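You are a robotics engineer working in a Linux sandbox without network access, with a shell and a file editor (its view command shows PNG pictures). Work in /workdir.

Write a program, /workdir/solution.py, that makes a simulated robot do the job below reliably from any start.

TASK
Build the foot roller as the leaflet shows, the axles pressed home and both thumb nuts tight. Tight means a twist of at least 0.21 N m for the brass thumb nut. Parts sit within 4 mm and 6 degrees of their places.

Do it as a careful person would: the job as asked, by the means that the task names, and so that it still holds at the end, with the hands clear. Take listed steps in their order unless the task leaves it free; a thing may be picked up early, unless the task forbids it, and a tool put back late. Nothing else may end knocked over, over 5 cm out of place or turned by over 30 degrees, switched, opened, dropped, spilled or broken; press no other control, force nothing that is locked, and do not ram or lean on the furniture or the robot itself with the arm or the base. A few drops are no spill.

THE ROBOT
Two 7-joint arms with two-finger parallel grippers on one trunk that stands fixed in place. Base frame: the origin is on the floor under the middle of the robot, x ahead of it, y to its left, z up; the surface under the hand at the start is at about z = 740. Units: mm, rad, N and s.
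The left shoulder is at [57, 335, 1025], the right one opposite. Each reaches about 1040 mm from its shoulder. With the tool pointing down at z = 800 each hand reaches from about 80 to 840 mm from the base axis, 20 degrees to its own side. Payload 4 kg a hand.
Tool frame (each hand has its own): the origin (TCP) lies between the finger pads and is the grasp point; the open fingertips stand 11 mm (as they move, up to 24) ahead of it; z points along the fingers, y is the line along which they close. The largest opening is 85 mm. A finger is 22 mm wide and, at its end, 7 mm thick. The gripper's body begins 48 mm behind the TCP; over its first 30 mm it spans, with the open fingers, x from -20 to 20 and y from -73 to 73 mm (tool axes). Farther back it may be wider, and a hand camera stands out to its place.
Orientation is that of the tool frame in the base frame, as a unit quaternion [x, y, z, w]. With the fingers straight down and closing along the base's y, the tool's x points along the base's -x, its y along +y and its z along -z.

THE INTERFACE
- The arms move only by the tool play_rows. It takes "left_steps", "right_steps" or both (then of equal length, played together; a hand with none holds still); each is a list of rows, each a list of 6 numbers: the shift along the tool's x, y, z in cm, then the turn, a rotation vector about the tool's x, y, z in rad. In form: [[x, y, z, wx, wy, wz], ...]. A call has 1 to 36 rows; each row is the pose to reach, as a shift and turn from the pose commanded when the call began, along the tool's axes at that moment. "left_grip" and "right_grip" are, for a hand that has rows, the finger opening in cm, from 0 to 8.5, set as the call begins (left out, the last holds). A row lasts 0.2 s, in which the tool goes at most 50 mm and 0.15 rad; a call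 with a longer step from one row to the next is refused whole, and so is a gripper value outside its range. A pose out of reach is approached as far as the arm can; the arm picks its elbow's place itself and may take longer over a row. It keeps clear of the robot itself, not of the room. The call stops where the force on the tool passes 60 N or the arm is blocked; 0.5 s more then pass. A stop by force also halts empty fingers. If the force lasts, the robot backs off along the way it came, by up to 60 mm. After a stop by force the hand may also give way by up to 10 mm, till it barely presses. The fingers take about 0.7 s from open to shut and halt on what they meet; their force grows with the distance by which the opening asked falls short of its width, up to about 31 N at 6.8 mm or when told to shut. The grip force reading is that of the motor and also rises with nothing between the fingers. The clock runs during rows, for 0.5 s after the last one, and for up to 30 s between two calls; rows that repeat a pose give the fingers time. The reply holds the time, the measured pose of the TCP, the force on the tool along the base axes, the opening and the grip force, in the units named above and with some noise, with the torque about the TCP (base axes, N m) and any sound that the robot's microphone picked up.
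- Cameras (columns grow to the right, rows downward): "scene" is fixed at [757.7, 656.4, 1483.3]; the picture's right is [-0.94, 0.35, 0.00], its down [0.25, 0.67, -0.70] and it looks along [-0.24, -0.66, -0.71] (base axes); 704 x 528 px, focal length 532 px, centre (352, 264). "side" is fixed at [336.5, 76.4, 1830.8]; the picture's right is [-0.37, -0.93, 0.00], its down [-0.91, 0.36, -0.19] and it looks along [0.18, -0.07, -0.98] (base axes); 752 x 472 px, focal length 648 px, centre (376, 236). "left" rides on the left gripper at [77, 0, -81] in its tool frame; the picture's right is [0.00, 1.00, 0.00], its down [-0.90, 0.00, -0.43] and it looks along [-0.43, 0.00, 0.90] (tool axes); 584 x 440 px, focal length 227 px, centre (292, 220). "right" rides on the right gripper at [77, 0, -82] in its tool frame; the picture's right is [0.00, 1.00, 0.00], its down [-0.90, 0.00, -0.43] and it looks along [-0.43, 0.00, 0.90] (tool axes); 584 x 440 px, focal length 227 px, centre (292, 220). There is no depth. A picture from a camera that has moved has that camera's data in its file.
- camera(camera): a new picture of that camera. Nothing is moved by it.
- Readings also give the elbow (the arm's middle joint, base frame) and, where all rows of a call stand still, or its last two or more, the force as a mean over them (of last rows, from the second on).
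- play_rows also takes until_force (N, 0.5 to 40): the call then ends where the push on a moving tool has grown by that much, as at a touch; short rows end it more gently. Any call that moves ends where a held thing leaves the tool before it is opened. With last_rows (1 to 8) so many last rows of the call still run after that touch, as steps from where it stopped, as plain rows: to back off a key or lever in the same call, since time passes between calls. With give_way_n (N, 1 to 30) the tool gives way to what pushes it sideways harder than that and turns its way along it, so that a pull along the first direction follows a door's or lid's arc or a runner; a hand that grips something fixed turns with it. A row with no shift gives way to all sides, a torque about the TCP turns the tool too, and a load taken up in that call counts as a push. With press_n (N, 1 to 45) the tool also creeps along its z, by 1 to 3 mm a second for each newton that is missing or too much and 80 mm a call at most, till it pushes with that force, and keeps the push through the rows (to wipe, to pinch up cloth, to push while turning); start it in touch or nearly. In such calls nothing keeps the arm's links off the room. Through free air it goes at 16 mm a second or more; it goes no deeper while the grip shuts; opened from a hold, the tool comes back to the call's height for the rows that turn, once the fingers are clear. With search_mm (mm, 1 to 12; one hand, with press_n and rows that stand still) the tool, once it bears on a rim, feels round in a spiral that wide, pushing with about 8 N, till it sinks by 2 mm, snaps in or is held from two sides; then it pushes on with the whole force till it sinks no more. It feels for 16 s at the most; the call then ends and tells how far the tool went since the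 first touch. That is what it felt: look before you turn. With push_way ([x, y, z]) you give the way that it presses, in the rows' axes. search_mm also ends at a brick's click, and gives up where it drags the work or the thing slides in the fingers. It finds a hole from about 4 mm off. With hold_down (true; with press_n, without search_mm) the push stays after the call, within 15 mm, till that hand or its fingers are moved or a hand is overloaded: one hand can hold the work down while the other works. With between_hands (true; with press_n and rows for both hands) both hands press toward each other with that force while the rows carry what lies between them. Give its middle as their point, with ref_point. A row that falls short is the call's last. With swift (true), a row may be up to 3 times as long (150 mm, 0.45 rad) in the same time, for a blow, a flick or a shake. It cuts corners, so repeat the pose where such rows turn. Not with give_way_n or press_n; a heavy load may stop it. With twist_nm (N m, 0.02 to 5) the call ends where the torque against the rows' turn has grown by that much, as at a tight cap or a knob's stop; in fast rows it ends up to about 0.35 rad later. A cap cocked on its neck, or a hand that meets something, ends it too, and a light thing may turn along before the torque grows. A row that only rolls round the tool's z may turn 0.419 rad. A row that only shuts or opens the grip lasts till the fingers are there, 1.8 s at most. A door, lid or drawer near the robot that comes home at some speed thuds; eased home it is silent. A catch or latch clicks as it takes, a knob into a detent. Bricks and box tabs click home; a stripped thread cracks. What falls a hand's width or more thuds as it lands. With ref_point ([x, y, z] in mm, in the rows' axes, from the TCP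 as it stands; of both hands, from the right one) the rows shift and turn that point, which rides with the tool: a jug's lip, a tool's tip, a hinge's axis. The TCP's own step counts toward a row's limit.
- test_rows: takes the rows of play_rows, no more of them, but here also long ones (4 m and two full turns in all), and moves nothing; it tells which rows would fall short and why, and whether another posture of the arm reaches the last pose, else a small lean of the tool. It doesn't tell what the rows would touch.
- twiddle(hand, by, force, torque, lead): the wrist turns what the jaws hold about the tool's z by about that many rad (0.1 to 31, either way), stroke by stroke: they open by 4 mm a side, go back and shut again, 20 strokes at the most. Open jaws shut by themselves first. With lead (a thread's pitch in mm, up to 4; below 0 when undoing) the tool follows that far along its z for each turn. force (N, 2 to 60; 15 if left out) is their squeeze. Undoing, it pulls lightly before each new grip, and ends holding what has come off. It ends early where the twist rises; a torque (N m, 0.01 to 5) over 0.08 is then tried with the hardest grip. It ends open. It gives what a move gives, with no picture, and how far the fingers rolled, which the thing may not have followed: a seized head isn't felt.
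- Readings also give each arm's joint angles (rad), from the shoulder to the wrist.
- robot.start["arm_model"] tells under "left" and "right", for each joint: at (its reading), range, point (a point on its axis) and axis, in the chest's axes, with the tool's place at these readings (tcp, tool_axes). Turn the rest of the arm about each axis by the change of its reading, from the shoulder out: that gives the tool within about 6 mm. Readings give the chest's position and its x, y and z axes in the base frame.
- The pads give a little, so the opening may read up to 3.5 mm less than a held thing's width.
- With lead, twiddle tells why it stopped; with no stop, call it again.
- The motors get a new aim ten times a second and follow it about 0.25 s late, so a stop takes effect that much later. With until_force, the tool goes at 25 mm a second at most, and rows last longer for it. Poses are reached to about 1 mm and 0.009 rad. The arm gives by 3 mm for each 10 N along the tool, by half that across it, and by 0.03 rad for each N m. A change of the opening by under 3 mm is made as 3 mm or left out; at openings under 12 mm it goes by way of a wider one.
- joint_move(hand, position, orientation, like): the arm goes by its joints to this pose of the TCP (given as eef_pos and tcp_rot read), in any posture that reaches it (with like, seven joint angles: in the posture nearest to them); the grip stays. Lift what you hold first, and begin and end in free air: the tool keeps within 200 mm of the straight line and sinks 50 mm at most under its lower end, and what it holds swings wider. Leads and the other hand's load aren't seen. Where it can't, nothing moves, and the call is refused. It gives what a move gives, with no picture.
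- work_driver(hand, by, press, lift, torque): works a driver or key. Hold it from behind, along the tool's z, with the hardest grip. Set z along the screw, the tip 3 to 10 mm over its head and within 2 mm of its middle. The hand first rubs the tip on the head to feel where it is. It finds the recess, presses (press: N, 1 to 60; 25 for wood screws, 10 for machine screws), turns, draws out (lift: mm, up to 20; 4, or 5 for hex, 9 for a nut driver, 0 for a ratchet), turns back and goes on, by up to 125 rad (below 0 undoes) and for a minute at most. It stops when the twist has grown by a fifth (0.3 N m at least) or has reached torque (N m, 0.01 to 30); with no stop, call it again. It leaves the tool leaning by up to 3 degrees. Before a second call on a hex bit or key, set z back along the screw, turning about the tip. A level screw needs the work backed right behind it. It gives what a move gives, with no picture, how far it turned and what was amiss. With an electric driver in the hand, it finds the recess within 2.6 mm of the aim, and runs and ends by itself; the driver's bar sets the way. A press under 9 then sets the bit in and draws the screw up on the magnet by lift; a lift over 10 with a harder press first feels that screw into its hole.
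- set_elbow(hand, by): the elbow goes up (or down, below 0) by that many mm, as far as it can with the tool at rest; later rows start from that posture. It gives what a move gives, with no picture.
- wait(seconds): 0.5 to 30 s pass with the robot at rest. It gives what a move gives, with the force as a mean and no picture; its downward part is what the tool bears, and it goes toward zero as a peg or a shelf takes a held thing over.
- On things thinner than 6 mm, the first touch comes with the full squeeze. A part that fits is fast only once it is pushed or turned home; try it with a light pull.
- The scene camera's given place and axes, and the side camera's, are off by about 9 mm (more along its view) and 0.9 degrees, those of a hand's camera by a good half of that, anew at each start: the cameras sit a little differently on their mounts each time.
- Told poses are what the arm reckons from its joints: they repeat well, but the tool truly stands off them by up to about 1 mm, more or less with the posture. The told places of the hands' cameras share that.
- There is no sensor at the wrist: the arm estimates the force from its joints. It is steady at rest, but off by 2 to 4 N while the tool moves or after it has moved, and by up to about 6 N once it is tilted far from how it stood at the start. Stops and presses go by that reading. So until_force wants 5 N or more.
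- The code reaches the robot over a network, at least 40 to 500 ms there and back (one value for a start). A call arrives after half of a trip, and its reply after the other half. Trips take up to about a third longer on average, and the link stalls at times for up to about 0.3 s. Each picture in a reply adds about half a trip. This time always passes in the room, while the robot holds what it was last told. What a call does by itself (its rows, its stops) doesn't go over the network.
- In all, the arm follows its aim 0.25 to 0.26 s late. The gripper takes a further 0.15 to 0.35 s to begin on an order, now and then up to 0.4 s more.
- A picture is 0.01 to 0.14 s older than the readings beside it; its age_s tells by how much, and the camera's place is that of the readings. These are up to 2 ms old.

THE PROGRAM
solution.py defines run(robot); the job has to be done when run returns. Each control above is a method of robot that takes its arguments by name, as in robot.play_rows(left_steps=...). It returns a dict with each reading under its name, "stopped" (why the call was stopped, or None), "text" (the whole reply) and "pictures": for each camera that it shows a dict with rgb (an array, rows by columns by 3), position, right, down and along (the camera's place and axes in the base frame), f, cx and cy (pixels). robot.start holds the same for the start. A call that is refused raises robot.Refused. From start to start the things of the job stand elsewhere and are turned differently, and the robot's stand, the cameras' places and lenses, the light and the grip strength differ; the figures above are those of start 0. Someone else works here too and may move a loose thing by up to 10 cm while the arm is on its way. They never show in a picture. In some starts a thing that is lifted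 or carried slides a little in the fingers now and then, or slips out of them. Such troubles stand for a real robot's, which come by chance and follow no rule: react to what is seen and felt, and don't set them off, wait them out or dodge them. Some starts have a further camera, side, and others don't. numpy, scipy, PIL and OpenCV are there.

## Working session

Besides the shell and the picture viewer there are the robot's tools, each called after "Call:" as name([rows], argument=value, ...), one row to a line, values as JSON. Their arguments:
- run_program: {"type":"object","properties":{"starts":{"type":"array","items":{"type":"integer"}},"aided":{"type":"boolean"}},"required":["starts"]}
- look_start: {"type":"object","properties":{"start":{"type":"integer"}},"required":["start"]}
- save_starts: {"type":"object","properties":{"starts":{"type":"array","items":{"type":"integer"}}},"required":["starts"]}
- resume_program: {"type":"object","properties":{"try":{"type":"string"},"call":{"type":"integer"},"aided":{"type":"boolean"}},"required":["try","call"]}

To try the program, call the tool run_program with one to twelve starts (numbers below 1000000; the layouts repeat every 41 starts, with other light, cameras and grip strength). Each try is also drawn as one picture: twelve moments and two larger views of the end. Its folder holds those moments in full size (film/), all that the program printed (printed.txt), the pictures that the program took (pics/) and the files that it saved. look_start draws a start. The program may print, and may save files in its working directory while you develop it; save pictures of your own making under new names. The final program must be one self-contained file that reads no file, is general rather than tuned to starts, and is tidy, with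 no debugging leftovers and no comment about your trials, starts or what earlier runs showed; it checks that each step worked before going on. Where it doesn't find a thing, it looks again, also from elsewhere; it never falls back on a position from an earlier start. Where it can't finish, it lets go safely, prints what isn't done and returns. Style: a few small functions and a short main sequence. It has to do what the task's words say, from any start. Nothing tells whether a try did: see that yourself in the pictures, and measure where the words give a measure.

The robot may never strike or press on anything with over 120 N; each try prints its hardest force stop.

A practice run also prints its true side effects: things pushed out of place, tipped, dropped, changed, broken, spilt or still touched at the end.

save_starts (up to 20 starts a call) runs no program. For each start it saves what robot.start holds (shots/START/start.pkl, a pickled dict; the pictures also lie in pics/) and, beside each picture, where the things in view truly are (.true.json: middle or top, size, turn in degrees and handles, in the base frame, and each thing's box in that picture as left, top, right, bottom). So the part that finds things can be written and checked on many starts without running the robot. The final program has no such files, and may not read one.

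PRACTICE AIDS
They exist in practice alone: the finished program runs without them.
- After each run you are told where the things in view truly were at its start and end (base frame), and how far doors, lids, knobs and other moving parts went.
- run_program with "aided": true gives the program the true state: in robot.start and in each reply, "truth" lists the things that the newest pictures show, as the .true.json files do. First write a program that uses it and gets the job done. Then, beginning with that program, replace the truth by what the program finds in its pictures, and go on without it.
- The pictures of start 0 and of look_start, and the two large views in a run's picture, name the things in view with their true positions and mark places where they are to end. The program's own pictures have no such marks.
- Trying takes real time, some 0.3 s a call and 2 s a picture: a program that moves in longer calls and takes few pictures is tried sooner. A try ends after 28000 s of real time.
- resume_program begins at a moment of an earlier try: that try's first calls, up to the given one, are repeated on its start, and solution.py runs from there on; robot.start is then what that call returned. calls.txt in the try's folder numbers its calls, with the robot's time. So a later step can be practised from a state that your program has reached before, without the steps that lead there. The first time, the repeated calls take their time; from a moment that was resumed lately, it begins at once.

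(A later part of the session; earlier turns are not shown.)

```bash
cd /workdir && head -c 29000 src/h_job.py
```

```text
# ---------------------------------------------------------------- getting about and looking

class Scout:
    """The two hands as they move over the table and look at it."""

    def __init__(self, robot):
        readings = dict(robot.start)
        self.hands, self.world = [Hand(robot, side, readings) for side in SHOULDER], World()

    def go(self, hand, pose, **options):
        """Straight up, over everything on the table, and straight down to the pose."""
        way = self.world.way(hand, pose)
        hand.rise(way[0, 2])
        hand.move(way[1:], **options)
        if way[-1, 2] > pose[2] + 0.5:
            hand.move(pose, **options)
        hand.raise_elbow()

    def park(self, hand):
        if not hand.parked:
            self.go(hand, at_rest(hand.side), rest=0)
            hand.unwind()
            hand.parked = True

    def travel(self, hand, pose, **options):
        for other in self.hands:
            if other is not hand:
                self.park(other)
        self.go(hand, pose, **options)

    def look_from(self, hand, pose, **options):
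        """A picture by the empty hand from this pose, or from as much higher as it has to be."""
        self.travel(hand, at_height(pose, self.world.passing_height(hand.body(), pose, False)), grip=85, **options)
        return hand.look()

    def overlook(self, hand, shift):
        """Four pictures of the hand's side of the table."""
        side = np.sign(SHOULDER[hand.side][1])
        return [self.look_from(hand, outward(hand.side, radius - 100 * shift, side * (angle - 0.3 * shift), 1045, lean))
                for radius, angle, lean in ((330, 0.0, 0.12), (570, 0.0, 0.26), (600, -0.5, 0.26), (430, -0.66, 0.09))]

    def inspect(self, spot):
        """Three close pictures of a place."""
        hand = min(self.hands, key=lambda hand: flat(spot - SHOULDER[hand.side]))
        radius, angle = flat(spot - SHOULDER[hand.side]), bearing(hand.side, spot)
        inner, pictures = GRID[self.world.inside > 90], []
        for aside, back, lean in ((-130, 60, 0.15), (0, 140, 0.3), (130, 60, 0.15)):
            wish = outward(hand.side, np.clip(radius - back, 310, 700 - back), angle + aside / radius, 0, 0)[:3]
            point = inner[np.linalg.norm(inner - wish, axis=1).argmin()]
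            pose = np.r_[at_height(point, max(950, spot[2] + 130)), bearing(hand.side, point), lean]
            pictures.append(self.look_from(hand, pose))
        return pictures

    def calibrate(self, hand, overview):
        """Finds how the camera truly sits on the hand, from turning it over the nearest board."""
        boards = [thing for thing in self.world.things if thing.kind in ("frame", "bar")]
        if not boards:
            raise Trouble("no board is in sight")
        board = min(boards, key=lambda board: flat(board.at - SHOULDER[hand.side]) + 80 * (board.kind == "frame"))
        radius, angle = np.clip(flat(board.at - SHOULDER[hand.side]), 340, 620), bearing(hand.side, board.at)
        pictures = [self.look_from(hand, outward(hand.side, radius - back, angle, 945, lean) + [0, 0, 0, turn, 0], rest=2)
                    for turn, lean, back in ((-2.3, 0, 0), (0, 0, 0), (0, 0.4, 80), (2.3, 0, 0))]
        blockers = [piece for piece in self.world.pieces({"frame", "holder"}) if piece.is_round]
        for reaches in ((16, 10, 6, 3, 2, 2), (30, 22, 16, 10, 6, 3, 2, 2), (8, 8, 6, 4, 3, 2, 2)):
            hand.mount[:], trial = 0, replace(board)
            fit(trial, overview + pictures, blockers, reaches, hand.mount)
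            matched, seen = fit(trial, pictures, blockers, [2])
            if matched > max(150, 0.8 * seen):
                return pictures
        hand.mount[:] = 0
        raise Trouble(f"the {hand.side} camera's pictures do not agree")

    def survey(self, shift):
        """Looks the whole table over, calibrating the cameras the first time."""
        world = self.world
        views = {hand: self.overlook(hand, shift) for hand in sorted(self.hands, key=lambda hand: hand.parked)}
        pictures = sum(views.values(), [])
        world.things = [thing for thing in world.things if not (thing.kind in BORED or thing.is_fallen)]
        world.read_large_things(pictures)
        raw = [hand for hand in reversed(views) if not hand.mount.any()]
        for hand in raw:
            pictures += self.calibrate(hand, views[hand])
        if raw:
            world.read_large_things(pictures)
        world.read_small_things(pictures)
        for bar in world.loose("bar"):
            if not refit(bar, nearest(pictures, bar, 3), world.others(bar)):
                world.forget(bar)
        for kind in filter(world.missing, STEPS):
            self.search(kind, pictures)

    def search(self, kind, pictures):
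        """Looks for a missing part on its seat, then wherever its colour shows, then where it left a hand."""
        world = self.world
        lost = [hand.left for hand in self.hands if hand.left and hand.left.kind == kind]
        for seat in world.open_seats(kind):
            place = world.seat(kind, seat)
            if kind != "axle" and any(flat(part.at - place.at) < 40 for part in lost):
                if cover(place, pictures + self.inspect(place.at), world.pieces()) > 0.55:
                    world.fill(kind, seat, fast=kind != "nut")
        for rough in world.suspects(kind, pictures):
            if world.missing(kind):
                close = self.inspect(rough.at)
                world.read_small_things(close, rough.at)
                if world.missing(kind) and (part := fit_stray(rough, close, world.pieces())):
                    world.things.append(part)
        for rough in lost:
            if world.missing(kind) and kind != "bar":
                part = world.find_upright(rough, self.inspect(at_height(rough.at, BAR_FOOT)), nearest(pictures, rough, 4))
                if part and all(piece.distance(part.at) > 5 for piece in world.pieces() if piece.is_round and piece.kind != "socket"):
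                    world.things.append(part)

    def sight(self, picture, part):
        """The loose part, exactly where this picture shows it."""
        world, found = self.world, True
        if part.is_fallen:
            known = world.others(part)
            seen = fit_shape(part, evidence(part, [picture], known))[1]
            part.at, part.yaw, found = seen.at, seen.yaw, cover(seen, [picture], known) > 0.3
        elif part.kind in BORED:
            found = fit_bore(part, [picture], around(9))
        elif part.kind == "bar":
            found = refit(part, [picture], world.others(part))
        elif part not in world.things:
            holder, rods = world.one("holder"), [piece for piece in world.pieces() if piece.is_round]
            spine = np.linspace(holder.place(-65), holder.place(65), 14)
            if not refit(holder, [picture], rods) and picture.sample(picture.bare, spine).mean() > 0.4:
                raise Trouble("the holder is not where it was")
        if not found:
            world.forget(part)
            world.read_small_things([picture], part.at)
            raise Moved(f"the {part.kind} is not where it was")
        return min(world.loose(part.kind), key=lambda other: flat(other.at - part.at))

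    def sight_frame(self, pictures, held=()):
        if not self.world.read_frame(pictures, held, by_colour=True):
            raise Trouble("the frame is not where it was")

    def sight_seated(self, picture, kind, seat):
        """Checks that the roller or nut just let go shows on its seat."""
        self.world.read_frame([picture], [self.world.seat(kind, seat)])
        part = self.world.seat(kind, seat)
        if not (fit_bore(part, [picture], around(3), 0.4) if kind == "nut"
                else cover(part, [picture], self.world.pieces()) > -0.3):
            raise Trouble(f"the {kind} does not show on its seat")

    def sight_load(self, hand, picture, carried=False):
        """Measures where the part sits in the fingers: sideways, or once it is carried how far it has slid down.
        Tells how far aside of its expected place it is."""
        part, expected = hand.held, hand.held
        if part.kind == "axle":
            return 0.0
        if part.kind == "bar" and carried:
            matched, seen = fit(part, [picture], reaches=[2])
            return flat(part.at - expected.at) if matched > 0.55 * seen else np.inf
        shifts = np.arange(-18, 1, 0.4)[:, None] * UP if carried else around(6)
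        if not (fit_bore(part, [picture], shifts) if part.kind in BORED else refit(part, [picture], [])):
            return np.inf
        hand.load = replace(hand.load, middle=hand.axes.T @ (part.middle - hand.point), yaw=part.yaw - hand.pose[3])
        return flat(part.at - expected.at)


# ---------------------------------------------------------------- taking, leaving and fastening parts

class Fitter(Scout):
    """The two hands as they handle the parts."""

    trying = None                 # the stance in use
    unsure = True                 # whether the table has to be surveyed

    def use(self, stance):
        """The hand for this stance."""
        self.trying = stance
        return next(hand for hand in self.hands if hand.side == stance.side)

    def pick(self, part, stance):
        """Comes down in two steps, looking again after each, and grips the part.
        Tells whether it is held as planned."""
        hand, hold, heading = self.use(stance), stance.hold, stance.heading
        self.travel(hand, at_height(stance.pose, max(TRAVEL + 27, part.top + 35)), grip=hold.opening)
        picture = hand.look()
        self.world.read_small_things([picture], part.at)
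        part = self.sight(picture, part)
        if not self.world.stance(hand.side, part, hold, headings=[heading]):
            raise Moved(f"there is no room beside the {part.kind}")
        if part.top + 60 < hand.point[2]:
            hand.move(at_height(hold.pose(part, heading), part.top + 35))
            part = self.sight(hand.look(), part)
        else:
            hand.move(at_height(hold.pose(part, heading), hand.point[2]))
        goal = hold.pose(part, heading)
        if hand.feel(goal) and hand.point[2] > goal[2] + 3:
            raise Trouble(f"the fingers met something beside the {part.kind}")
        gripped = min(part.size[:2]) - 6 < hand.grip(0) < hold.width + 3
        self.world.forget(part)
        if not gripped:
            hand.left = part
            hand.grip(hold.opening)
            raise Trouble(f"the fingers did not shut on the {part.kind}")
        hand.load = replace(hold, middle=hand.axes.T @ (part.middle - hand.point) * [1, 0, 1])
        self.unsure |= bool(hold.yaw or part.pitch)
        return not part.is_fallen and self.sight_load(hand, hand.look()) < 4

    def put_down(self, place, stance):
        hand = self.use(stance)
        hand.load = stance.hold
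        self.travel(hand, hand.load.pose(place, stance.heading, CARRY), rest=0)
        if not hand.feel(hand.load.pose(place, stance.heading, TABLE + stance.fall + 12)):
            hand.feel(hand.load.pose(place, stance.heading, TABLE - 12), step=1.2, force=6)
        self.world.things.append(replace(place, at=at_height(hand.held.at, TABLE)))
        hand.let_go()
        if place.kind == "bar" and place.is_lying:  # on its edge: a finger tips it over
            hand.move(at_height(hand.pose, hand.point[2] + 28), rest=4, grip=85)
            hand.feel(hand.pose + np.r_[55 * hand.axes[:, 1], 0, 0])

    def set_aside(self, hand, suits=lambda place: True):
        """Leaves the load on a free spot, if possible one that suits."""
        spot = self.world.spot(hand.side, hand.load, hand.held, suits) or self.world.spot(hand.side, hand.load, hand.held)
        if not spot:
            raise Trouble(f"there is no free spot for the {hand.load.kind}")
        self.put_down(*spot)

    def shove(self, parts):
        """Pushes one of the parts, which no hand can take where they are, into the open."""
        for part in parts:
            for shift, side in itertools.product(self.world.shoves(part), SHOULDER):
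                if stance := self.world.pushing(side, part, shift):
                    hand, self.unsure = self.use(stance), True
                    self.travel(hand, at_height(stance.pose, TRAVEL + 27), grip=0)
                    if not hand.feel(stance.pose):
                        hand.feel(stance.pose + np.r_[shift * (1 + 8 / flat(shift)), 0, 0], force=12)
                        hand.move(hand.pose - np.r_[shift * 5 / flat(shift), 0, 0])
                    self.world.forget(part)
                    return
        raise Trouble("no such part is within reach" if parts else "no such part is in sight")

    def lower_onto(self, hand, place, heading, rim, bottom, slack):
        """Lowers the load past the rim that it has to enter, feeling round for the way in where it rests.
        Tells whether it came within the slack of the bottom."""
        touched = any(hand.feel(hand.load.pose(place, heading, z), step=2) for z in (rim + 5, rim - 4))
        for _ in range(3):
            if touched and hand.held.at[2] < rim - 35:
                break
            if touched or hand.held.at[2] > rim - 2.2:
                hand.feel_round(3 if place.kind == "nut" else 5)
            here = replace(place, at=hand.held.at)
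            touched = hand.feel(hand.load.pose(here, heading, bottom), step=5 if here.at[2] > bottom + 15 else 2)
            if hand.held.at[2] < bottom + slack:
                return True
        return False

    def mount(self, seat, stance):
        """Brings the load to its seat on the frame, leaves it there and looks whether it sits."""
        hand, world, kind, heading = self.use(stance), self.world, stance.hold.kind, stance.heading
        rim = POST_TOP if abs(seat) == 2 or kind == "bar" else AXLE_FOOT + SIZE["axle"][2]
        rim = world.one("frame").top if kind == "axle" else rim
        self.travel(hand, hand.load.pose(world.seat(kind, seat), heading, rim + 20))
        picture = hand.look()
        if kind != "bar":
            self.sight_frame([picture], [hand.held])
        if self.sight_load(hand, picture, carried=True) > 1.2 and kind not in ROLLERS:
            raise Trouble(f"the {kind} has shifted in the fingers")
        place, hand.heard = world.seat(kind, seat), ""
        hand.move(hand.load.pose(place, heading, rim + 18), rest=0)
        bottom = place.at[2] + {"axle": -3, "bar": -3, "nut": -2}.get(kind, max(stance.fall, 2))
        entered = self.lower_onto(hand, place, heading, rim, bottom, 5.5 if kind in ("bar", "nut") else 11)
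        if kind == "axle" and "snap" not in hand.heard:
            hand.feel(at_height(hand.pose, hand.point[2] - 14), step=1, force=40)
        snapped = kind == "axle" and "snap" in hand.heard
        if kind in ROLLERS and not entered and abs(hand.held.at[2] - place.top) < 6:
            world.fill(kind, seat)
            raise Trouble(f"the {kind} rests on one that was not counted")
        if not (entered or snapped) or (kind == "nut" and self.sight_load(hand, hand.look()) > 2):
            raise Trouble(f"the {kind} does not go onto its seat")
        hand.let_go()
        if kind in BORED:
            hand.rise(TRAVEL + 50)
            self.sight_seated(hand.look(), kind, seat)
        world.fill(kind, seat, fast=snapped or kind not in ("axle", "nut"))

    def approach(self, stance, seat, opening):
        """Brings a hand over this seat and looks where the frame is. Returns the hand and its corrected pose."""
        if not stance:
            raise Trouble("no hand gets at the frame")
        hand, frame = self.use(stance), self.world.one("frame")
        expected = frame.place(seat * PITCH)
        self.sight_frame([self.look_from(hand, at_height(stance.pose, TRAVEL + 40))])
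        pose = stance.pose + np.r_[frame.place(seat * PITCH) - expected, 0, 0]
        hand.move(at_height(pose, TRAVEL + 30), rest=4, grip=opening)
        return hand, pose

    def press_home(self, seat):
        """Presses an axle with the shut fingertips, till it snaps or bears 40 N at its right height."""
        hand, pose = self.approach(self.world.best_stance(self.world.seat("axle", seat)), seat, 0)
        axle, hand.heard = self.world.seat("axle", seat), ""
        tip = tool_axes(*pose[3:]) @ [0, 0, fingertip(0)]
        pose[:3] = at_height(axle.at, axle.top + 3.3 * abs(np.tan(pose[4]))) - tip
        hand.move(at_height(pose, pose[2] + 14))
        bore = hand.feel(at_height(pose, pose[2] - 8), step=1, force=40)
        if "snap" not in hand.heard and not (bore and hand.point[2] < pose[2] + 1):
            if not bore:
                self.world.empty("axle", seat)
            raise Trouble("an axle does not go home")

    def hold_frame(self, hand, pose):
        if hand.feel(pose) or hand.grip(0) < 2:
            hand.let_go()
            raise Trouble("the fingers did not get hold of the frame")

    def lead_frame(self, seat, places):
        """Slides the frame through these places by a post: at its top roller, or over the bar at its stud."""
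        world, frame = self.world, self.world.one("frame")
        handle = world.seat("nut", seat, NUT_FOOT - 4) if world.count("bar") else world.seat("pale", seat, BAR_FOOT - 55)
        hand, pose = self.approach(world.best_stance(handle), seat, handle.size[0] + 14)
        self.hold_frame(hand, pose)
        stuck = hand.feel([pose + np.r_[place.place(seat * PITCH) - frame.place(seat * PITCH), 0, 0] for place in places], force=15)
        frame.at, frame.yaw, self.unsure = places[-1].at, places[-1].yaw, True
        hand.let_go()
        if stuck:
            raise Trouble("the frame does not slide")

    def turn_nut(self, hand, seat, by, **options):
        """Turns the nut between the open fingers. Tells why it stopped, if so."""
        reply = hand.call("twiddle", hand=hand.side, by=by, lead=THREAD * np.sign(by), **options)
        self.world.slack["nut", seat] += reply.get("fingers rolled") or 0.0
        if hand.opening < SIZE["nut"][0] + 4:
            self.world.empty("nut", seat)
            hand.load = hold_of(self.world.seat("nut", seat), 0.0)
            if by > 0:
                hand.let_go()
            raise Trouble("a nut is off its stud")
        return reply["stopped"] or ""

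    def tighten(self, seat):
        """Starts a nut on its thread, then runs it down and tightens it while the other hand holds the frame.
        A nut that jams early or never takes the thread is undone again."""
        turning, holding = self.world.pair(seat)
        hand, pose = self.approach(turning, seat, SIZE["nut"][0] + 12)
        if hand.feel(pose):
            raise Trouble("the fingers met something beside the nut")
        turns, helper, stopped, hand.heard = self.world.slack, holding and self.use(holding), "", ""
        if turns["nut", seat] < RUN_DOWN / 4:
            self.turn_nut(hand, seat, RUN_DOWN / 4)
        try:
            if helper:
                for pose in (sidestep(helper.side, holding.pose), at_height(holding.pose, TRAVEL + 27)):
                    self.go(helper, pose, grip=holding.hold.opening)
                self.hold_frame(helper, holding.pose)
            for _ in range(5):
                if not stopped and turns["nut", seat] < 1.5 * RUN_DOWN:
                    stopped = self.turn_nut(hand, seat, 31, torque=TORQUE if helper else LEAST_TORQUE)
        finally:
            if helper:
                helper.let_go()
                self.go(helper, sidestep(helper.side, helper.pose), rest=0)
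                self.park(helper)
        slip = re.search(r"([\d.]+) N m", stopped)
        torque = TORQUE if "torque asked" in stopped else float(slip[1]) if slip else 0.0
        if not stopped or (torque and turns["nut", seat] < 0.6 * RUN_DOWN):
            self.turn_nut(hand, seat, -31)
            raise Trouble("a nut does not run down its thread")
        if torque < LEAST_TORQUE or "crack" in hand.heard:
            raise Trouble(f"a nut does not get tight: {stopped}")


# ---------------------------------------------------------------- choosing what to do next

class Job(Fitter):
    """The steps of the job. Each does one thing toward its end and tells whether that is reached."""

    def choose(self, parts, onward):
        """The part that is easiest to bring on, with the stance to take it. None if none can be taken."""
        def later_cost(side, part, hold):
            if part.is_fallen:
                return 6 if hold.stood_up() else 12
            if (side, hold.lean) in onward and not hold.along:
                return onward[side, hold.lean][1].cost
            return 8 if part.kind == "axle" else 4

        urgent = list(filter(self.world.touches_frame, parts))
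        options = [(later_cost(hand.side, part, hold) + 0.3 * hand.parked - 30 * (part in urgent), hand.side, part, hold)
                   for part in parts for hold in holds(part) for hand in self.hands]
        least, best = np.inf, None
        for cost, side, part, hold in sorted(options, key=lambda option: option[0] + option[3].cost):
            stance = self.world.stance(side, part, hold) if cost + hold.cost < least else None
            if stance and cost + stance.cost < least:
                least, best = cost + stance.cost, (part, stance)
        return best

    def clear_away(self, parts, suits):
        """Moves the first of the parts that can be brought to a spot that suits. Tells whether there was one."""
        for part, stance in filter(None, (self.choose([part], {}) for part in parts)):
            if self.world.spot(stance.side, stance.hold, part, suits):
                self.pick(part, stance)
                self.set_aside(self.use(stance), suits)
                return True
        return False

    def make_room(self, places=()):
        """Moves the loose parts that would be hemmed in by the built frame, or are in its way to these places."""
        frame = places[-1] if places else self.world.one("frame")

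        def free(part):
            built = Thing("frame", frame.at, frame.yaw, (260, 52, 146) if part.kind == "nut" else (224, 36, 146))
            later = World(self.world.pieces({"leaflet", "holder"}) + [built], self.world.inside)
            return (all(place.distance(part.points()).min() > 25 for place in places) and
                    (later.can_take(part) if part.kind != "bar" or part.is_fallen else later.best_stance(part, [0.0])))

        return not self.clear_away([thing for thing in self.world.things if thing.kind in STEPS and not free(thing)], free)

    def move_frame(self, seat, places):
        if self.make_room(places):
            self.lead_frame(seat, places)

    def unhem(self, kind):
        """Makes room round a part of this kind: moves the frame or a loose neighbour, or else pushes the part."""
        def freed(world):
            return [part for part in world.loose(kind) if world.bare().can_take(part)]

        move = self.world.frame_move(freed)
        if move and move[1]:
            return self.move_frame(*move)
        for part in freed(self.world):
            def gap(thing):
                return thing.distance(part.points()).min()

            near = [thing for thing in self.world.things if thing.kind in STEPS and thing is not part and gap(thing) < 70]
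            if self.clear_away(sorted(near, key=gap), lambda place: gap(place) > 90):
                return
        self.shove(self.world.loose(kind))

    def bring_on(self, kind):
        """Takes a part to its seat, or else to a spot from which it is easier to bring on."""
        onward = self.world.seatings(kind)
        choice = self.choose(self.world.loose(kind), onward)
        if not choice:
            return self.unhem(kind)
        part, stance = choice
        hand, seating = self.use(stance), None if stance.hold.along else onward.get((stance.side, stance.hold.lean))
        if seating and kind == "bar":
            across = np.r_[70 * unit(seating[1].heading + np.pi / 2), 0, 0]
            over = at_height(seating[1].pose, TRAVEL + 27)
            self.sight_frame([self.look_from(hand, pose) for pose in (over + across, over, over - across)
                              if reaches(hand.side, pose)])

        def suits(place):
            return any(self.world.stance(side, place, way) for way in holds(place) for side in SHOULDER
                       if way.cost < 1.2 and (way.stood_up() if place.is_lying
                                              else not way.along and (side, way.lean) in onward))

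        if self.pick(part, stance) and seating:
            self.mount(*seating)
        else:
            self.set_aside(hand, suits)

    def fit_parts(self, kind):
        """Fits the parts of one of the leaflet's steps and makes each fast, with the frame where the hands get at it."""
        world = self.world
        if not (world.open_seats(kind) or world.slack):
            return True
        moves = (world.frame_move(lambda then: then.workable(kind, *hands)) for hands in ((2, 2), (2, 1), (2, 0), (1, 0)))
        if not (move := next(filter(None, moves), None)):
            raise Trouble("the frame is out of reach")
        if move[1]:
            self.move_frame(*move)
        elif world.slack:
            job = next(iter(world.slack))
            (self.tighten if job[0] == "nut" else self.press_home)(job[1])
            del world.slack[job]
        else:
            self.bring_on(kind)
        return not (world.open_seats(kind) or world.slack)

    def persist(self, step, *arguments):
        """Repeats a step till its end is reached. After a trouble the hands are emptied and look again."""
        troubles = 0
        for _ in range(30):
            try:
                self.trying = None
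                for hand in self.hands:
                    if hand.load:
                        self.set_aside(hand)
                if self.unsure:
                    self.survey(troubles % 3 / 2)
                    self.unsure = False
                if step(*arguments):
                    return
            except (Trouble, self.hands[0].robot.Refused) as trouble:
                print(f"Trouble: {trouble}.")
                self.world.shunned += [self.trying.pose] if self.trying else []
                self.unsure |= not isinstance(trouble, Moved) or any(map(self.world.missing, STEPS))
                troubles += 1
                if troubles > 9:
                    break
        raise Trouble("too many attempts")

    def withdraw(self):
        """Lowers whatever is still held till it rests, lets go and takes the hands away."""
        for hand in self.hands:
            try:
                if hand.load:
                    hand.feel(at_height(hand.pose, hand.point[2] + TABLE - hand.held.at[2]))
                    hand.let_go()
                self.park(hand)
            except (Trouble, hand.robot.Refused) as trouble:
                print(f"Trouble: {trouble}.")

    def undone(self):
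        return ([f"{kind} on seat {seat} is missing" for kind in STEPS for seat in self.world.open_seats(kind)]
                + [f"{kind} on seat {seat} is not fast" for kind, seat in self.world.slack])
```

```bash
cd /workdir && tail -c +29001 src/h_job.py; cat src/z_main.py; cat dev/inject.py dev/mk.sh
```

```text
def run(robot):
    job = Job(robot)
    try:
        for hand in job.hands:
            hand.rise(1050)
        job.persist(job.make_room)
        for kind in STEPS:
            job.persist(job.fit_parts, kind)
        print("The foot roller is built.")
    except Trouble as trouble:
        print(f"Stopped after {trouble}. Not done: {'; '.join(job.undone())}.")
    job.withdraw()

# ======== practice only: lets go of some parts on the way, to exercise the recovery
ODDS=dict(axle=.5,pale=.35,dark=.35,red=.35,bar=.3,nut=.4)
_st={}; _play=Hand.play
def _play2(self,rows,grip=None,**o):
    import inspect
    if _N[0]>850: raise KeyboardInterrupt
    if 'rng' not in _st:
        _st['rng']=np.random.default_rng(int(np.asarray(self.robot.start['pictures']['scene']['rgb']).sum()))
        _st['at']={k:(_st['rng'].integers(len(STEPS[k][0])*STEPS[k][1]) if _st['rng'].random()<v else -1) for k,v in ODDS.items()}
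    fs=[f.function for f in inspect.stack(0)[1:8]]
    if self.load and fs[:5]==['glide','move','go','travel','mount'] and flat(self.axes@np.array(rows[-1][:3]))>5:
        k=self.load.kind; _st['at'][k]-=1
        if _st['at'][k]==-1:
            n=_st['rng'].integers(1,len(rows)-1); w=self.opening
            _play(self,rows[:n]); print('PRACTICE DROP',k,self.held.at.round())
            step=np.array(rows[1])-rows[0]; step[2]=min(step[2],0); step[3:]=0
            load,left=self.load,self.held; self.load=None
            _play(self,[step*.02,step*.1,step*.4,step*.7],grip=w+8); self.left=left
            raise Trouble(f"the {k} slipped out of the {self.side} hand")
    return _play(self,rows,grip,**o)
Hand.play=_play2
#!/bin/bash
# mk.sh [main file]  -> solution.py with dev hooks
cat /workdir/src/*.py "$@" /workdir/dev/hooks.py > /workdir/solution.py && python3 -m py_compile /workdir/solution.py && echo ok
```

```bash
cd /workdir && cat src/d_fit.py src/e_find.py; cat dev/hooks.py; cat dev/lg.py dev/ev.py dev/tr.py dev/ed.py; ls; ls -d */ ; ls tries 2>/dev/null | tail -15
```

```text
# ---------------------------------------------------------------- exact places from edges

@lru_cache(maxsize=None)
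def outline(kind):
    """Points on the edges of a thing's top face, and at each the way off that face."""
    length, width, height = SIZE[kind]
    points, ways = [], []
    for s in (-1, 1):
        for t in np.linspace(-1, 1, 28):
            points.append([t * (length / 2 - 7), s * width / 2, 0])
            ways.append([0, s, 0])
        for t in np.linspace(-1, 1, 10):
            points.append([s * length / 2, t * (width / 2 - 7), 0])
            ways.append([s, 0, 0])
    for seat in {"bar": range(-2, 3), "frame": range(-1, 2), "holder": []}[kind]:
        points += list((3.5 if abs(seat) == 2 else 5.6) * rays(12) + [seat * PITCH, 0, 0])
        ways += list(-rays(12))
    return np.array(points) + height * UP, np.array(ways, float)


def seen_outline(thing, picture):
    """The outline where the thing now is. The holder shows its foot on the side toward the camera."""
    points, ways = (turned(part, thing.yaw) for part in outline(thing.kind))
    points = points + thing.at
    if thing.kind == "holder":
        points[((picture.told_origin - points) * ways).sum(1) > 0, 2] = TABLE
    return points, ways


def trace(picture, image, view, points, ways, reach):
    """Looks across each edge point for the sharpest fall of image.
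    Returns the pixels found, the directions searched, which points are in view and which show a fall."""
    pixels = picture.project(points)
    ahead = picture.project(points + 0.2 * ways) - pixels
    along = picture.project(points + 0.2 * np.cross(ways, UP)) - pixels
    across = along[:, ::-1] * [-1, 1]
    across *= (np.sign((across * ahead).sum(1)) / (np.linalg.norm(across, axis=1) + 1e-9))[:, None]
    steps = np.arange(-reach - 1, reach + 1.01, 0.5)
    lines = (pixels[:, None] + steps[:, None] * across[:, None]).astype(np.float32)
    seen = cv2.remap(view, lines[..., 0], lines[..., 1], cv2.INTER_LINEAR).min(1) > 0.99
    profile = cv2.remap(image, lines[..., 0], lines[..., 1], cv2.INTER_CUBIC, borderMode=cv2.BORDER_REPLICATE)
    fall = profile[:, :-2] - profile[:, 2:]
    best, each = np.clip(fall.argmax(1), 1, fall.shape[1] - 2), np.arange(len(points))
    before, peak, after = (fall[each, best + k] for k in (-1, 0, 1))
    offset = steps[best + 1] + 0.25 * np.clip((after - before) / np.maximum(2 * peak - before - after, 1e-6), -1, 1)
    return pixels + offset[:, None] * across, across, seen, seen & (peak > 0.05) & (peak >= np.maximum(before, after))


def fit(thing, pictures, blockers=(), reaches=(6, 3, 2), mount=None):
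    """Moves the thing, and the camera's mount if given, till its outline lies on the edges in the
    pictures. Returns how many points of the outline then match and how many are in view."""
    images = [(picture, picture.edges(thing.kind), picture.view(blockers)) for picture in pictures]
    start = np.r_[thing.at[:2], thing.yaw * 100, [] if mount is None else mount]

    def misfits(values, found):
        thing.at, thing.yaw = at_height(values[:2], thing.at[2]), values[2] / 100
        if mount is not None:
            mount[:] = values[3:]
        return np.concatenate([((picture.project(seen_outline(thing, picture)[0]) - pixels) * across).sum(1)[good]
                               for picture, (pixels, across, _, good) in zip(pictures, found)])

    values = start
    for reach in reaches:
        found = [trace(*image, *seen_outline(thing, image[0]), reach) for image in images]
        values = least_squares(lambda v: np.r_[misfits(v, found), (v - start) / 15], values,
                               loss="cauchy", f_scale=reach / 4, max_nfev=12, diff_step=1e-6).x
        errors = misfits(values, found)
    return int((np.abs(errors) < 0.8).sum()), int(sum(seen.sum() for _, _, seen, _ in found))


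def refit(thing, pictures, blockers):
    """Finds a board or the holder again near where it was. Tells whether its edges are there."""
    for reaches in ((4, 2, 2), (16, 10, 5, 3, 2)):
        trial = replace(thing)
        matched, seen = fit(trial, pictures, blockers, reaches)
        if matched >= max(16, 0.55 * seen):
            thing.at, thing.yaw = trial.at, trial.yaw
            return True
    return False


def fit_bore(thing, pictures, shifts, least=0.2):
    """Moves an upright roller or nut by the shift at which its dark bore shows best. Tells whether it shows."""
    radius, chamfer = (3.1, 0.5) if thing.kind == "nut" else (5.8, 1.4)
    middles = at_height(thing.at, thing.top - chamfer) + shifts

    def contrast(picture):
        shade = np.log(picture.rgb[..., 0] + 15)
        return sum(np.sign(off) * picture.sample(shade, middles[:, None] + (radius + off) * rays(24)).mean(1)
                   for off in (-1.8, -0.6, 0.6, 1.8)) / 2

    score, first = np.median([contrast(picture) for picture in pictures], axis=0), pictures[0]
    face = middles[score.argmax()] + (radius + 4) * rays(16)
    glares = thing.kind == "nut" and first.sample(first.rgb, face)[..., :2].mean() > 245
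    found = score.max() > least and (glares or first.sample(first.mask(COLOUR[thing.kind]), face).mean() > 0.4)
    if found:
        thing.at = thing.at + shifts[score.argmax()]
    return found


# ---------------------------------------------------------------- poses from silhouettes

def lookalikes(kind, known):
    return [piece for piece in known if COLOUR.get(piece.kind) in (COLOUR[kind], None)]


def evidence(thing, pictures, known):
    """Each picture with an image that is 1 where it has the thing's colour, -1 where it has not,
    and 0 where known things leave that open."""
    stuff, alike = COLOUR[thing.kind], lookalikes(thing.kind, known)
    hiding = [piece for piece in known if piece.top > thing.at[2] + 1]
    return [(picture, picture.mask(stuff) * picture.view(alike) - (1 - picture.mask(stuff)) * picture.view(hiding))
            for picture in pictures]


def taken_in(thing, layers, scale=1.0):
    """The sum of the pictures' images over the thing's silhouettes."""
    corners, total = scale * thing.corners() + (1 - scale) * thing.middle, 0.0
    for picture, image in layers:
        hull = cv2.convexHull(picture.project(corners).astype(np.float32))[:, 0]
        low, high = np.maximum([hull.min(0) - 2, hull.max(0) + 3], 0).astype(int)
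        window = image[low[1]:high[1], low[0]:high[0]]
        if window.size:
            shape = np.zeros(window.shape, np.uint8)
            cv2.fillConvexPoly(shape, np.round((hull - low) * 16).astype(np.int32), 255, cv2.LINE_AA, 4)
            total += float((window * shape).sum()) / 255
    return total


def cover(thing, pictures, known):
    """From -1 to 1, how well the pictures show the thing's colour where it is. 0 if it is hidden."""
    layers = evidence(thing, pictures, known)
    return taken_in(thing, layers, 0.85) / (taken_in(thing, [(picture, abs(image)) for picture, image in layers], 0.85) + 60)


def fit_shape(thing, layers, free=3):
    """Changes the first so many of x, y, yaw, z and pitch till the silhouettes take in the most evidence.
    Returns that sum and the thing in its new pose."""
    def moved(values):
        x, y, yaw, z, pitch = np.r_[values, np.zeros(5 - free)] / [1, 1, thing.size[0] / 2, 1, thing.size[0] / 2]
        return replace(thing, at=thing.at + [x, y, z], yaw=thing.yaw + yaw, pitch=thing.pitch + pitch)

    best = minimize(lambda values: -taken_in(moved(values), layers), np.zeros(free), method="Nelder-Mead",
                    options={"initial_simplex": 7 * np.eye(free + 1, free) - 1.5, "xatol": 0.2, "fatol": np.inf})
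    return -best.fun, moved(best.x)


def looks_fallen(thing, pictures, known):
    """Whether a roller that seems to stand has rather the silhouettes of a lying one."""
    layers = evidence(thing, pictures, known)
    lying = max(fit_shape(Thing(thing.kind, thing.at, turn, on_side(thing.kind)), layers)[0] for turn in (0, 1, 2))
    return lying > 1.15 * fit_shape(thing, layers, 2)[0] + 20


def fit_stray(rough, pictures, known):
    """How a part near this rough place stands, lies or leans on something. None if there is no such part."""
    kind, layers = rough.kind, evidence(rough, pictures, known)
    levels = [TABLE] + [piece.top for piece in known if piece.kind in ("frame", "bar") and piece.distance(rough.at) < 15]
    turns = np.arange(0, np.pi, np.pi / 4) if rough.is_round else [0.0]
    ways = [(SIZE[kind], 0.0)] + [(on_side(kind), turn) for turn in turns]
    score, part = max((fit_shape(Thing(kind, at_height(rough.at, z), rough.yaw + turn, size), layers)
                       for z in levels for size, turn in ways), key=lambda pair: pair[0])
    area = taken_in(part, [(picture, picture.view()) for picture in pictures])
    if not part.is_round and any(piece.distance(part.points()).min() < 5 for piece in known):
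        better, tilted = max((fit_shape(replace(part, pitch=pitch), layers, 5) for pitch in (-0.25, 0.0, 0.25)),
                             key=lambda pair: pair[0])
        lowest = tilted.corners()[:, 2].min()
        if better > score + 0.06 * area and abs(tilted.pitch) * part.size[0] > 6 and abs(lowest - TABLE) < 30:
            tilted.at[2] += max(0, TABLE - lowest)
            score, part = better, tilted
    if kind == "bar" and not part.is_fallen and not refit(part, pictures, known):
        part.pitch = 1e-3         # its edges do not fit, so it is not level
    stands_out = taken_in(part, layers, 1.8) < 1.2 * score and flat(part.at - rough.at) < 40 + part.size[0] / 4
    return part if score > 0.2 * area and stands_out and cover(part, pictures, known) > 0.35 else None


# ---------------------------------------------------------------- finding things on the table

CELL = 3.0
GRID = np.stack(np.meshgrid(np.arange(150, 1100, CELL), np.arange(-780, 780, CELL), [0.0], indexing="ij"), -1)[:, :, 0]


def cell_of(points):
    return tuple(np.clip(np.round((points - GRID[0, 0])[..., :2] / CELL).astype(int), 0, np.array(GRID.shape[:2]) - 1).T)


def table_map(pictures, stuff, heights, blockers=()):
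    """For each spot of the table, how surely this stuff is over it at all these heights (0 to 1).
    Near views count most."""
    total, weights = 0.0, 1e-3
    planes = [GRID + (TABLE + height) * UP for height in heights]
    for picture in pictures:
        layers = np.dstack([picture.mask(stuff), picture.view(blockers)])
        share, weight = np.min([picture.sample(layers, plane) for plane in planes], axis=0).transpose(2, 0, 1)
        weight = weight * (400 ** 2 / ((planes[0] - picture.told_origin) ** 2).sum(-1)) ** 2
        total, weights = total + weight * share, weights + weight
    return (total / weights).astype(np.float32)


def find_shape(votes, shape, yaws, area=True, rim=7.0):
    """The best place in the area for this shape: votes inside it and none right around it."""
    points, best = patch(flat(shape.size) / 2 + rim, CELL), (-9.0, None)
    for yaw in yaws:
        distance = Thing(shape.kind, np.zeros(3), yaw, shape.size).distance(points)
        inside, around = distance < -1.5, (distance >= 0) & (distance < rim)
        if shape.kind == "leaflet":
            around &= turned(points, -yaw)[..., 1] < 0
        score = area * cv2.filter2D(votes, -1, (inside / inside.sum() - around / around.sum()).astype(np.float32))
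        if score.max() > best[0]:
            at = at_height(GRID[np.unravel_index(score.argmax(), score.shape)], TABLE)
            best = float(score.max()), Thing(shape.kind, at, yaw, shape.size)
    return best


def find_all(votes, shape, least, most=6, area=True):
    """All places where this shape scores at least so much, with their scores, the best first."""
    votes, found = votes.copy(), []
    for _ in range(most):
        score, thing = find_shape(votes, shape, [0.0] if shape.is_round else np.arange(0, np.pi, 0.045), area)
        if score < least:
            break
        votes[thing.distance(GRID) < 7] = 0
        found.append((score, thing))
    return found


def find_table(pictures):
    """How far inside the table's outline each spot is; below 0 outside."""
    bare = cv2.morphologyEx((table_map(pictures, "table", [0]) > 0.5).astype(np.uint8), cv2.MORPH_OPEN, np.ones((5, 5)))
    rims = cv2.findContours(bare, cv2.RETR_EXTERNAL, cv2.CHAIN_APPROX_SIMPLE)[0]
    top = cv2.fillConvexPoly(np.zeros_like(bare), cv2.convexHull(max(rims, key=cv2.contourArea)), 1)
    return CELL * (cv2.distanceTransform(top, cv2.DIST_L2, 5) - cv2.distanceTransform(1 - top, cv2.DIST_L2, 5))


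def find_leaflet(pictures):
    """The leaflet, as steps that rise from its lower edge. That edge has bare table before and beside it."""
    length, depth, height = SIZE["leaflet"]
    hidden = 1 - np.max([table_map([picture], "table", [0]) for picture in pictures], axis=0)
    score, strip = find_shape(hidden, Thing("leaflet", np.zeros(3), 0, (length, 70, 0)),
                              np.arange(-0.9, 0.9, 0.04) - np.pi / 2, rim=15)
    steps = [Thing("leaflet", [0, 12 * k, 0], size=(length, depth - 24 * k, height * (k + 1) / 6)) for k in range(6)]
    return [Thing("leaflet", strip.place(0, depth / 2 - 35), strip.yaw, (length, depth, 5), parts=steps)] * (score > 0.6)


def nearest(pictures, thing, count):
    return sorted(pictures, key=lambda picture: flat(picture.told_origin - thing.at))[:count]


def find_boards(pictures, kinds, blockers, level=TABLE):
    """The frame and the bar. They differ in width and holes, so their edges tell which is which."""
    votes = table_map(pictures, "wood", [level + 17 - TABLE], blockers)
    spots = [spot for _, spot in find_all(votes, Thing("frame", np.zeros(3)), 0.3, len(kinds))]

    def tried(spot, kind):
        boards = {picture: Thing(kind, at_height(spot.at, level), spot.yaw) for picture in nearest(pictures, spot, 4)}
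        return max(((fit(board, [picture], blockers, (10, 5, 3, 2))[0], board) for picture, board in boards.items()),
                   key=lambda pair: pair[0])

    fits = {(spot, kind): tried(spot, kind) for spot in spots for kind in kinds}
    choices = [[fits[pair] for pair in zip(spots, order)] for order in itertools.permutations(kinds)]
    best = max(choices, key=lambda choice: sum(matched for matched, _ in choice))
    return [board for matched, board in best if matched > 30]



# ======== development hooks (not part of the final program)
import pickle as _pickle, time as _time
_REC=[]; _look=Hand.look; _call=Hand.call; _N=[0]
def _look2(self):
    p=_look(self); s=self.readings['pictures'][self.side]
    import inspect
    _REC.append(dict(shot={k:v for k,v in s.items() if k!='rgb'},side=self.side,mount=self.mount.copy(),tcp=p.tcp,axes=p.axes,opening=p.opening,call=_N[0],
        tag='/'.join(f.function for f in inspect.stack(0)[1:5]),truth=self.readings.get('truth'),clock=self.readings['clock']))
    p.index=len(_REC)-1
    return p
_LOG=[]
def _call2(self,control,**a):
    import inspect
    r=_call(self,control,**a); _N[0]+=1
    if control!='camera':
        s=self.side; ex={k:v for k,v in r.items() if not (k.startswith('stopped in') or k.startswith(('left_','right_','chest','left joints','right joints')) or k in('text','pictures','truth','clock')) and v}
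        _LOG.append(f"{_N[0]} t{r.get('clock')} {s[0]} {'/'.join(f.function for f in inspect.stack(0)[1:8] if f.function not in('play','call','move','run','_run','<module>','glide','persist','fit_parts','bring_on','_run_code'))} { {k:v for k,v in a.items() if 'steps' not in k and k!='hand'} } p{r.get(s+'_eef_pos')} h{self.pose[3]:.3f} l{self.pose[4]:.3f} F{r.get(s+'_contact_force')} T{r.get(s+'_wrist_torque')} o{r.get(s+'_opening')} g{r.get(s+'_finger_force')} {ex} q{np.round(self.read('joint angles'),1).tolist()}")
    else: _LOG.append(f"{_N[0]} look #{len(_REC)}")
    return r
Hand.look=_look2; Hand.call=_call2
import builtins as _b
def print(*a):
    _LOG[-1]+='  ## '+' '.join(map(str,a)); _b.print(f'[{_N[0]}]',*a)
_sl=Job.sight_load
def _sl2(self,hand,picture,carried=False):
    z=hand.held.at[2]; v=_sl(self,hand,picture,carried); _LOG[-1]+=f' SL {hand.load.kind} carried={carried} {v:.2f} dz{hand.held.at[2]-z:.1f}'; return v
Job.sight_load=_sl2
_run=run
def run(robot):
    try: _run(robot)
    except KeyboardInterrupt: print('CUT OFF')
    finally:
        _pickle.dump(_REC,open('rec.pkl','wb')); open('log.txt','w').write('\n'.join(_LOG))
import sys,re,glob
def short(l):
    l=re.sub(r", 'stopped in row[^:]*: \"[^\"]*\"","",l); l=re.sub(r"the commanded pose now[^\"']*('s line, as far along as the tool got)?","",l)
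    l=l.replace('_play2/','').replace('np.float64','').replace('go/travel/','g/').replace('the force on the tool changed by as much as was asked','FORCE').replace('/fit_parts','').replace('/advance','').replace('glide/','').replace(' {}','').replace('/_run_code','')
    return re.sub(r" T\[[^\]]*\]","",l)[:int(sys.argv[4]) if len(sys.argv)>4 else 230]
L=open(glob.glob(f'/workdir/runs/{sys.argv[1]}')[0]+'/log.txt').read().split('\n')
for l in L[int(sys.argv[2])-1:int(sys.argv[3])]: print(short(l))
"""ev.py RUN [from [to]]: grips, releases and troubles only"""
import sys,re,glob
L=open(glob.glob(f'/workdir/runs/{sys.argv[1]}')[0]+'/log.txt').read().split('\n')
a=int(sys.argv[2]) if len(sys.argv)>2 else 1; b=int(sys.argv[3]) if len(sys.argv)>3 else 99999; pic=0
for l in L[:b]:
    n=int(l.split()[0])
    if ' look #' in l: pic=int(re.search(r'#(\d+)',l)[1])
    if n<a: continue
    if re.search(r' (_play2/)?grip/|##|shove|turn_nut',l) and not re.search(r'go/travel/shove',l) or '##' in l:
        m=re.search(r' (\w) (\S+) .*?(p\[.*?\]) h(\S+) l(\S+).* o(\S+) g',l)
        t=l[l.index('##'):][:90] if '##' in l else ''
        print(n,f'#{pic}',*([m[1],m[2].replace('_play2/','').replace('grip/',''),re.sub(r'\.\d|,','',m[3]),'h'+m[4][:-1],'l'+m[5][:-1],'o'+m[6]] if m else []),t)
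"""tr.py RUN kind : where things of a kind truly were, whenever that changed"""
import sys,pickle,glob
rec=pickle.load(open(glob.glob(f'/workdir/runs/{sys.argv[1]}')[0]+'/rec.pkl','rb')); seen=[]
lo=int(sys.argv[3]) if len(sys.argv)>3 else 0
for i,r in enumerate(rec):
    for t in r['truth'] or []:
        if sys.argv[2] in t['name']:
            key=[*t['centre'],t['tilt'],t['yaw'] if t['size'][0]>100 or t['tilt'] else 0]
            if not any(max(abs(a-b) for a,b in zip(key,k))<=2 for k in seen):
                seen.append(key)
                if r['call']>=lo: print(f"#{i} c{r['call']} {r['tag'].split('/')[0]}",*[int(k) for k in key],end=' | ')
print()
def sub(f,a,b):
    import glob
    f=glob.glob(f'/workdir/src/{f}_*.py')[0] if len(f)==1 else f
    s=open(f).read(); assert s.count(a)==1,(f,a,s.count(a)); open(f,'w').write(s.replace(a,b))
def cut(f,a,b,new):
    import glob
    f=glob.glob(f'/workdir/src/{f}_*.py')[0]; s=open(f).read(); i=s.index(a); open(f,'w').write(s[:i]+new+(s[s.index(b,i):] if b else ''))
__pycache__
dev
pics
runs
shots
solution.py
src
start0
__pycache__/
dev/
pics/
runs/
shots/
src/
start0/
```

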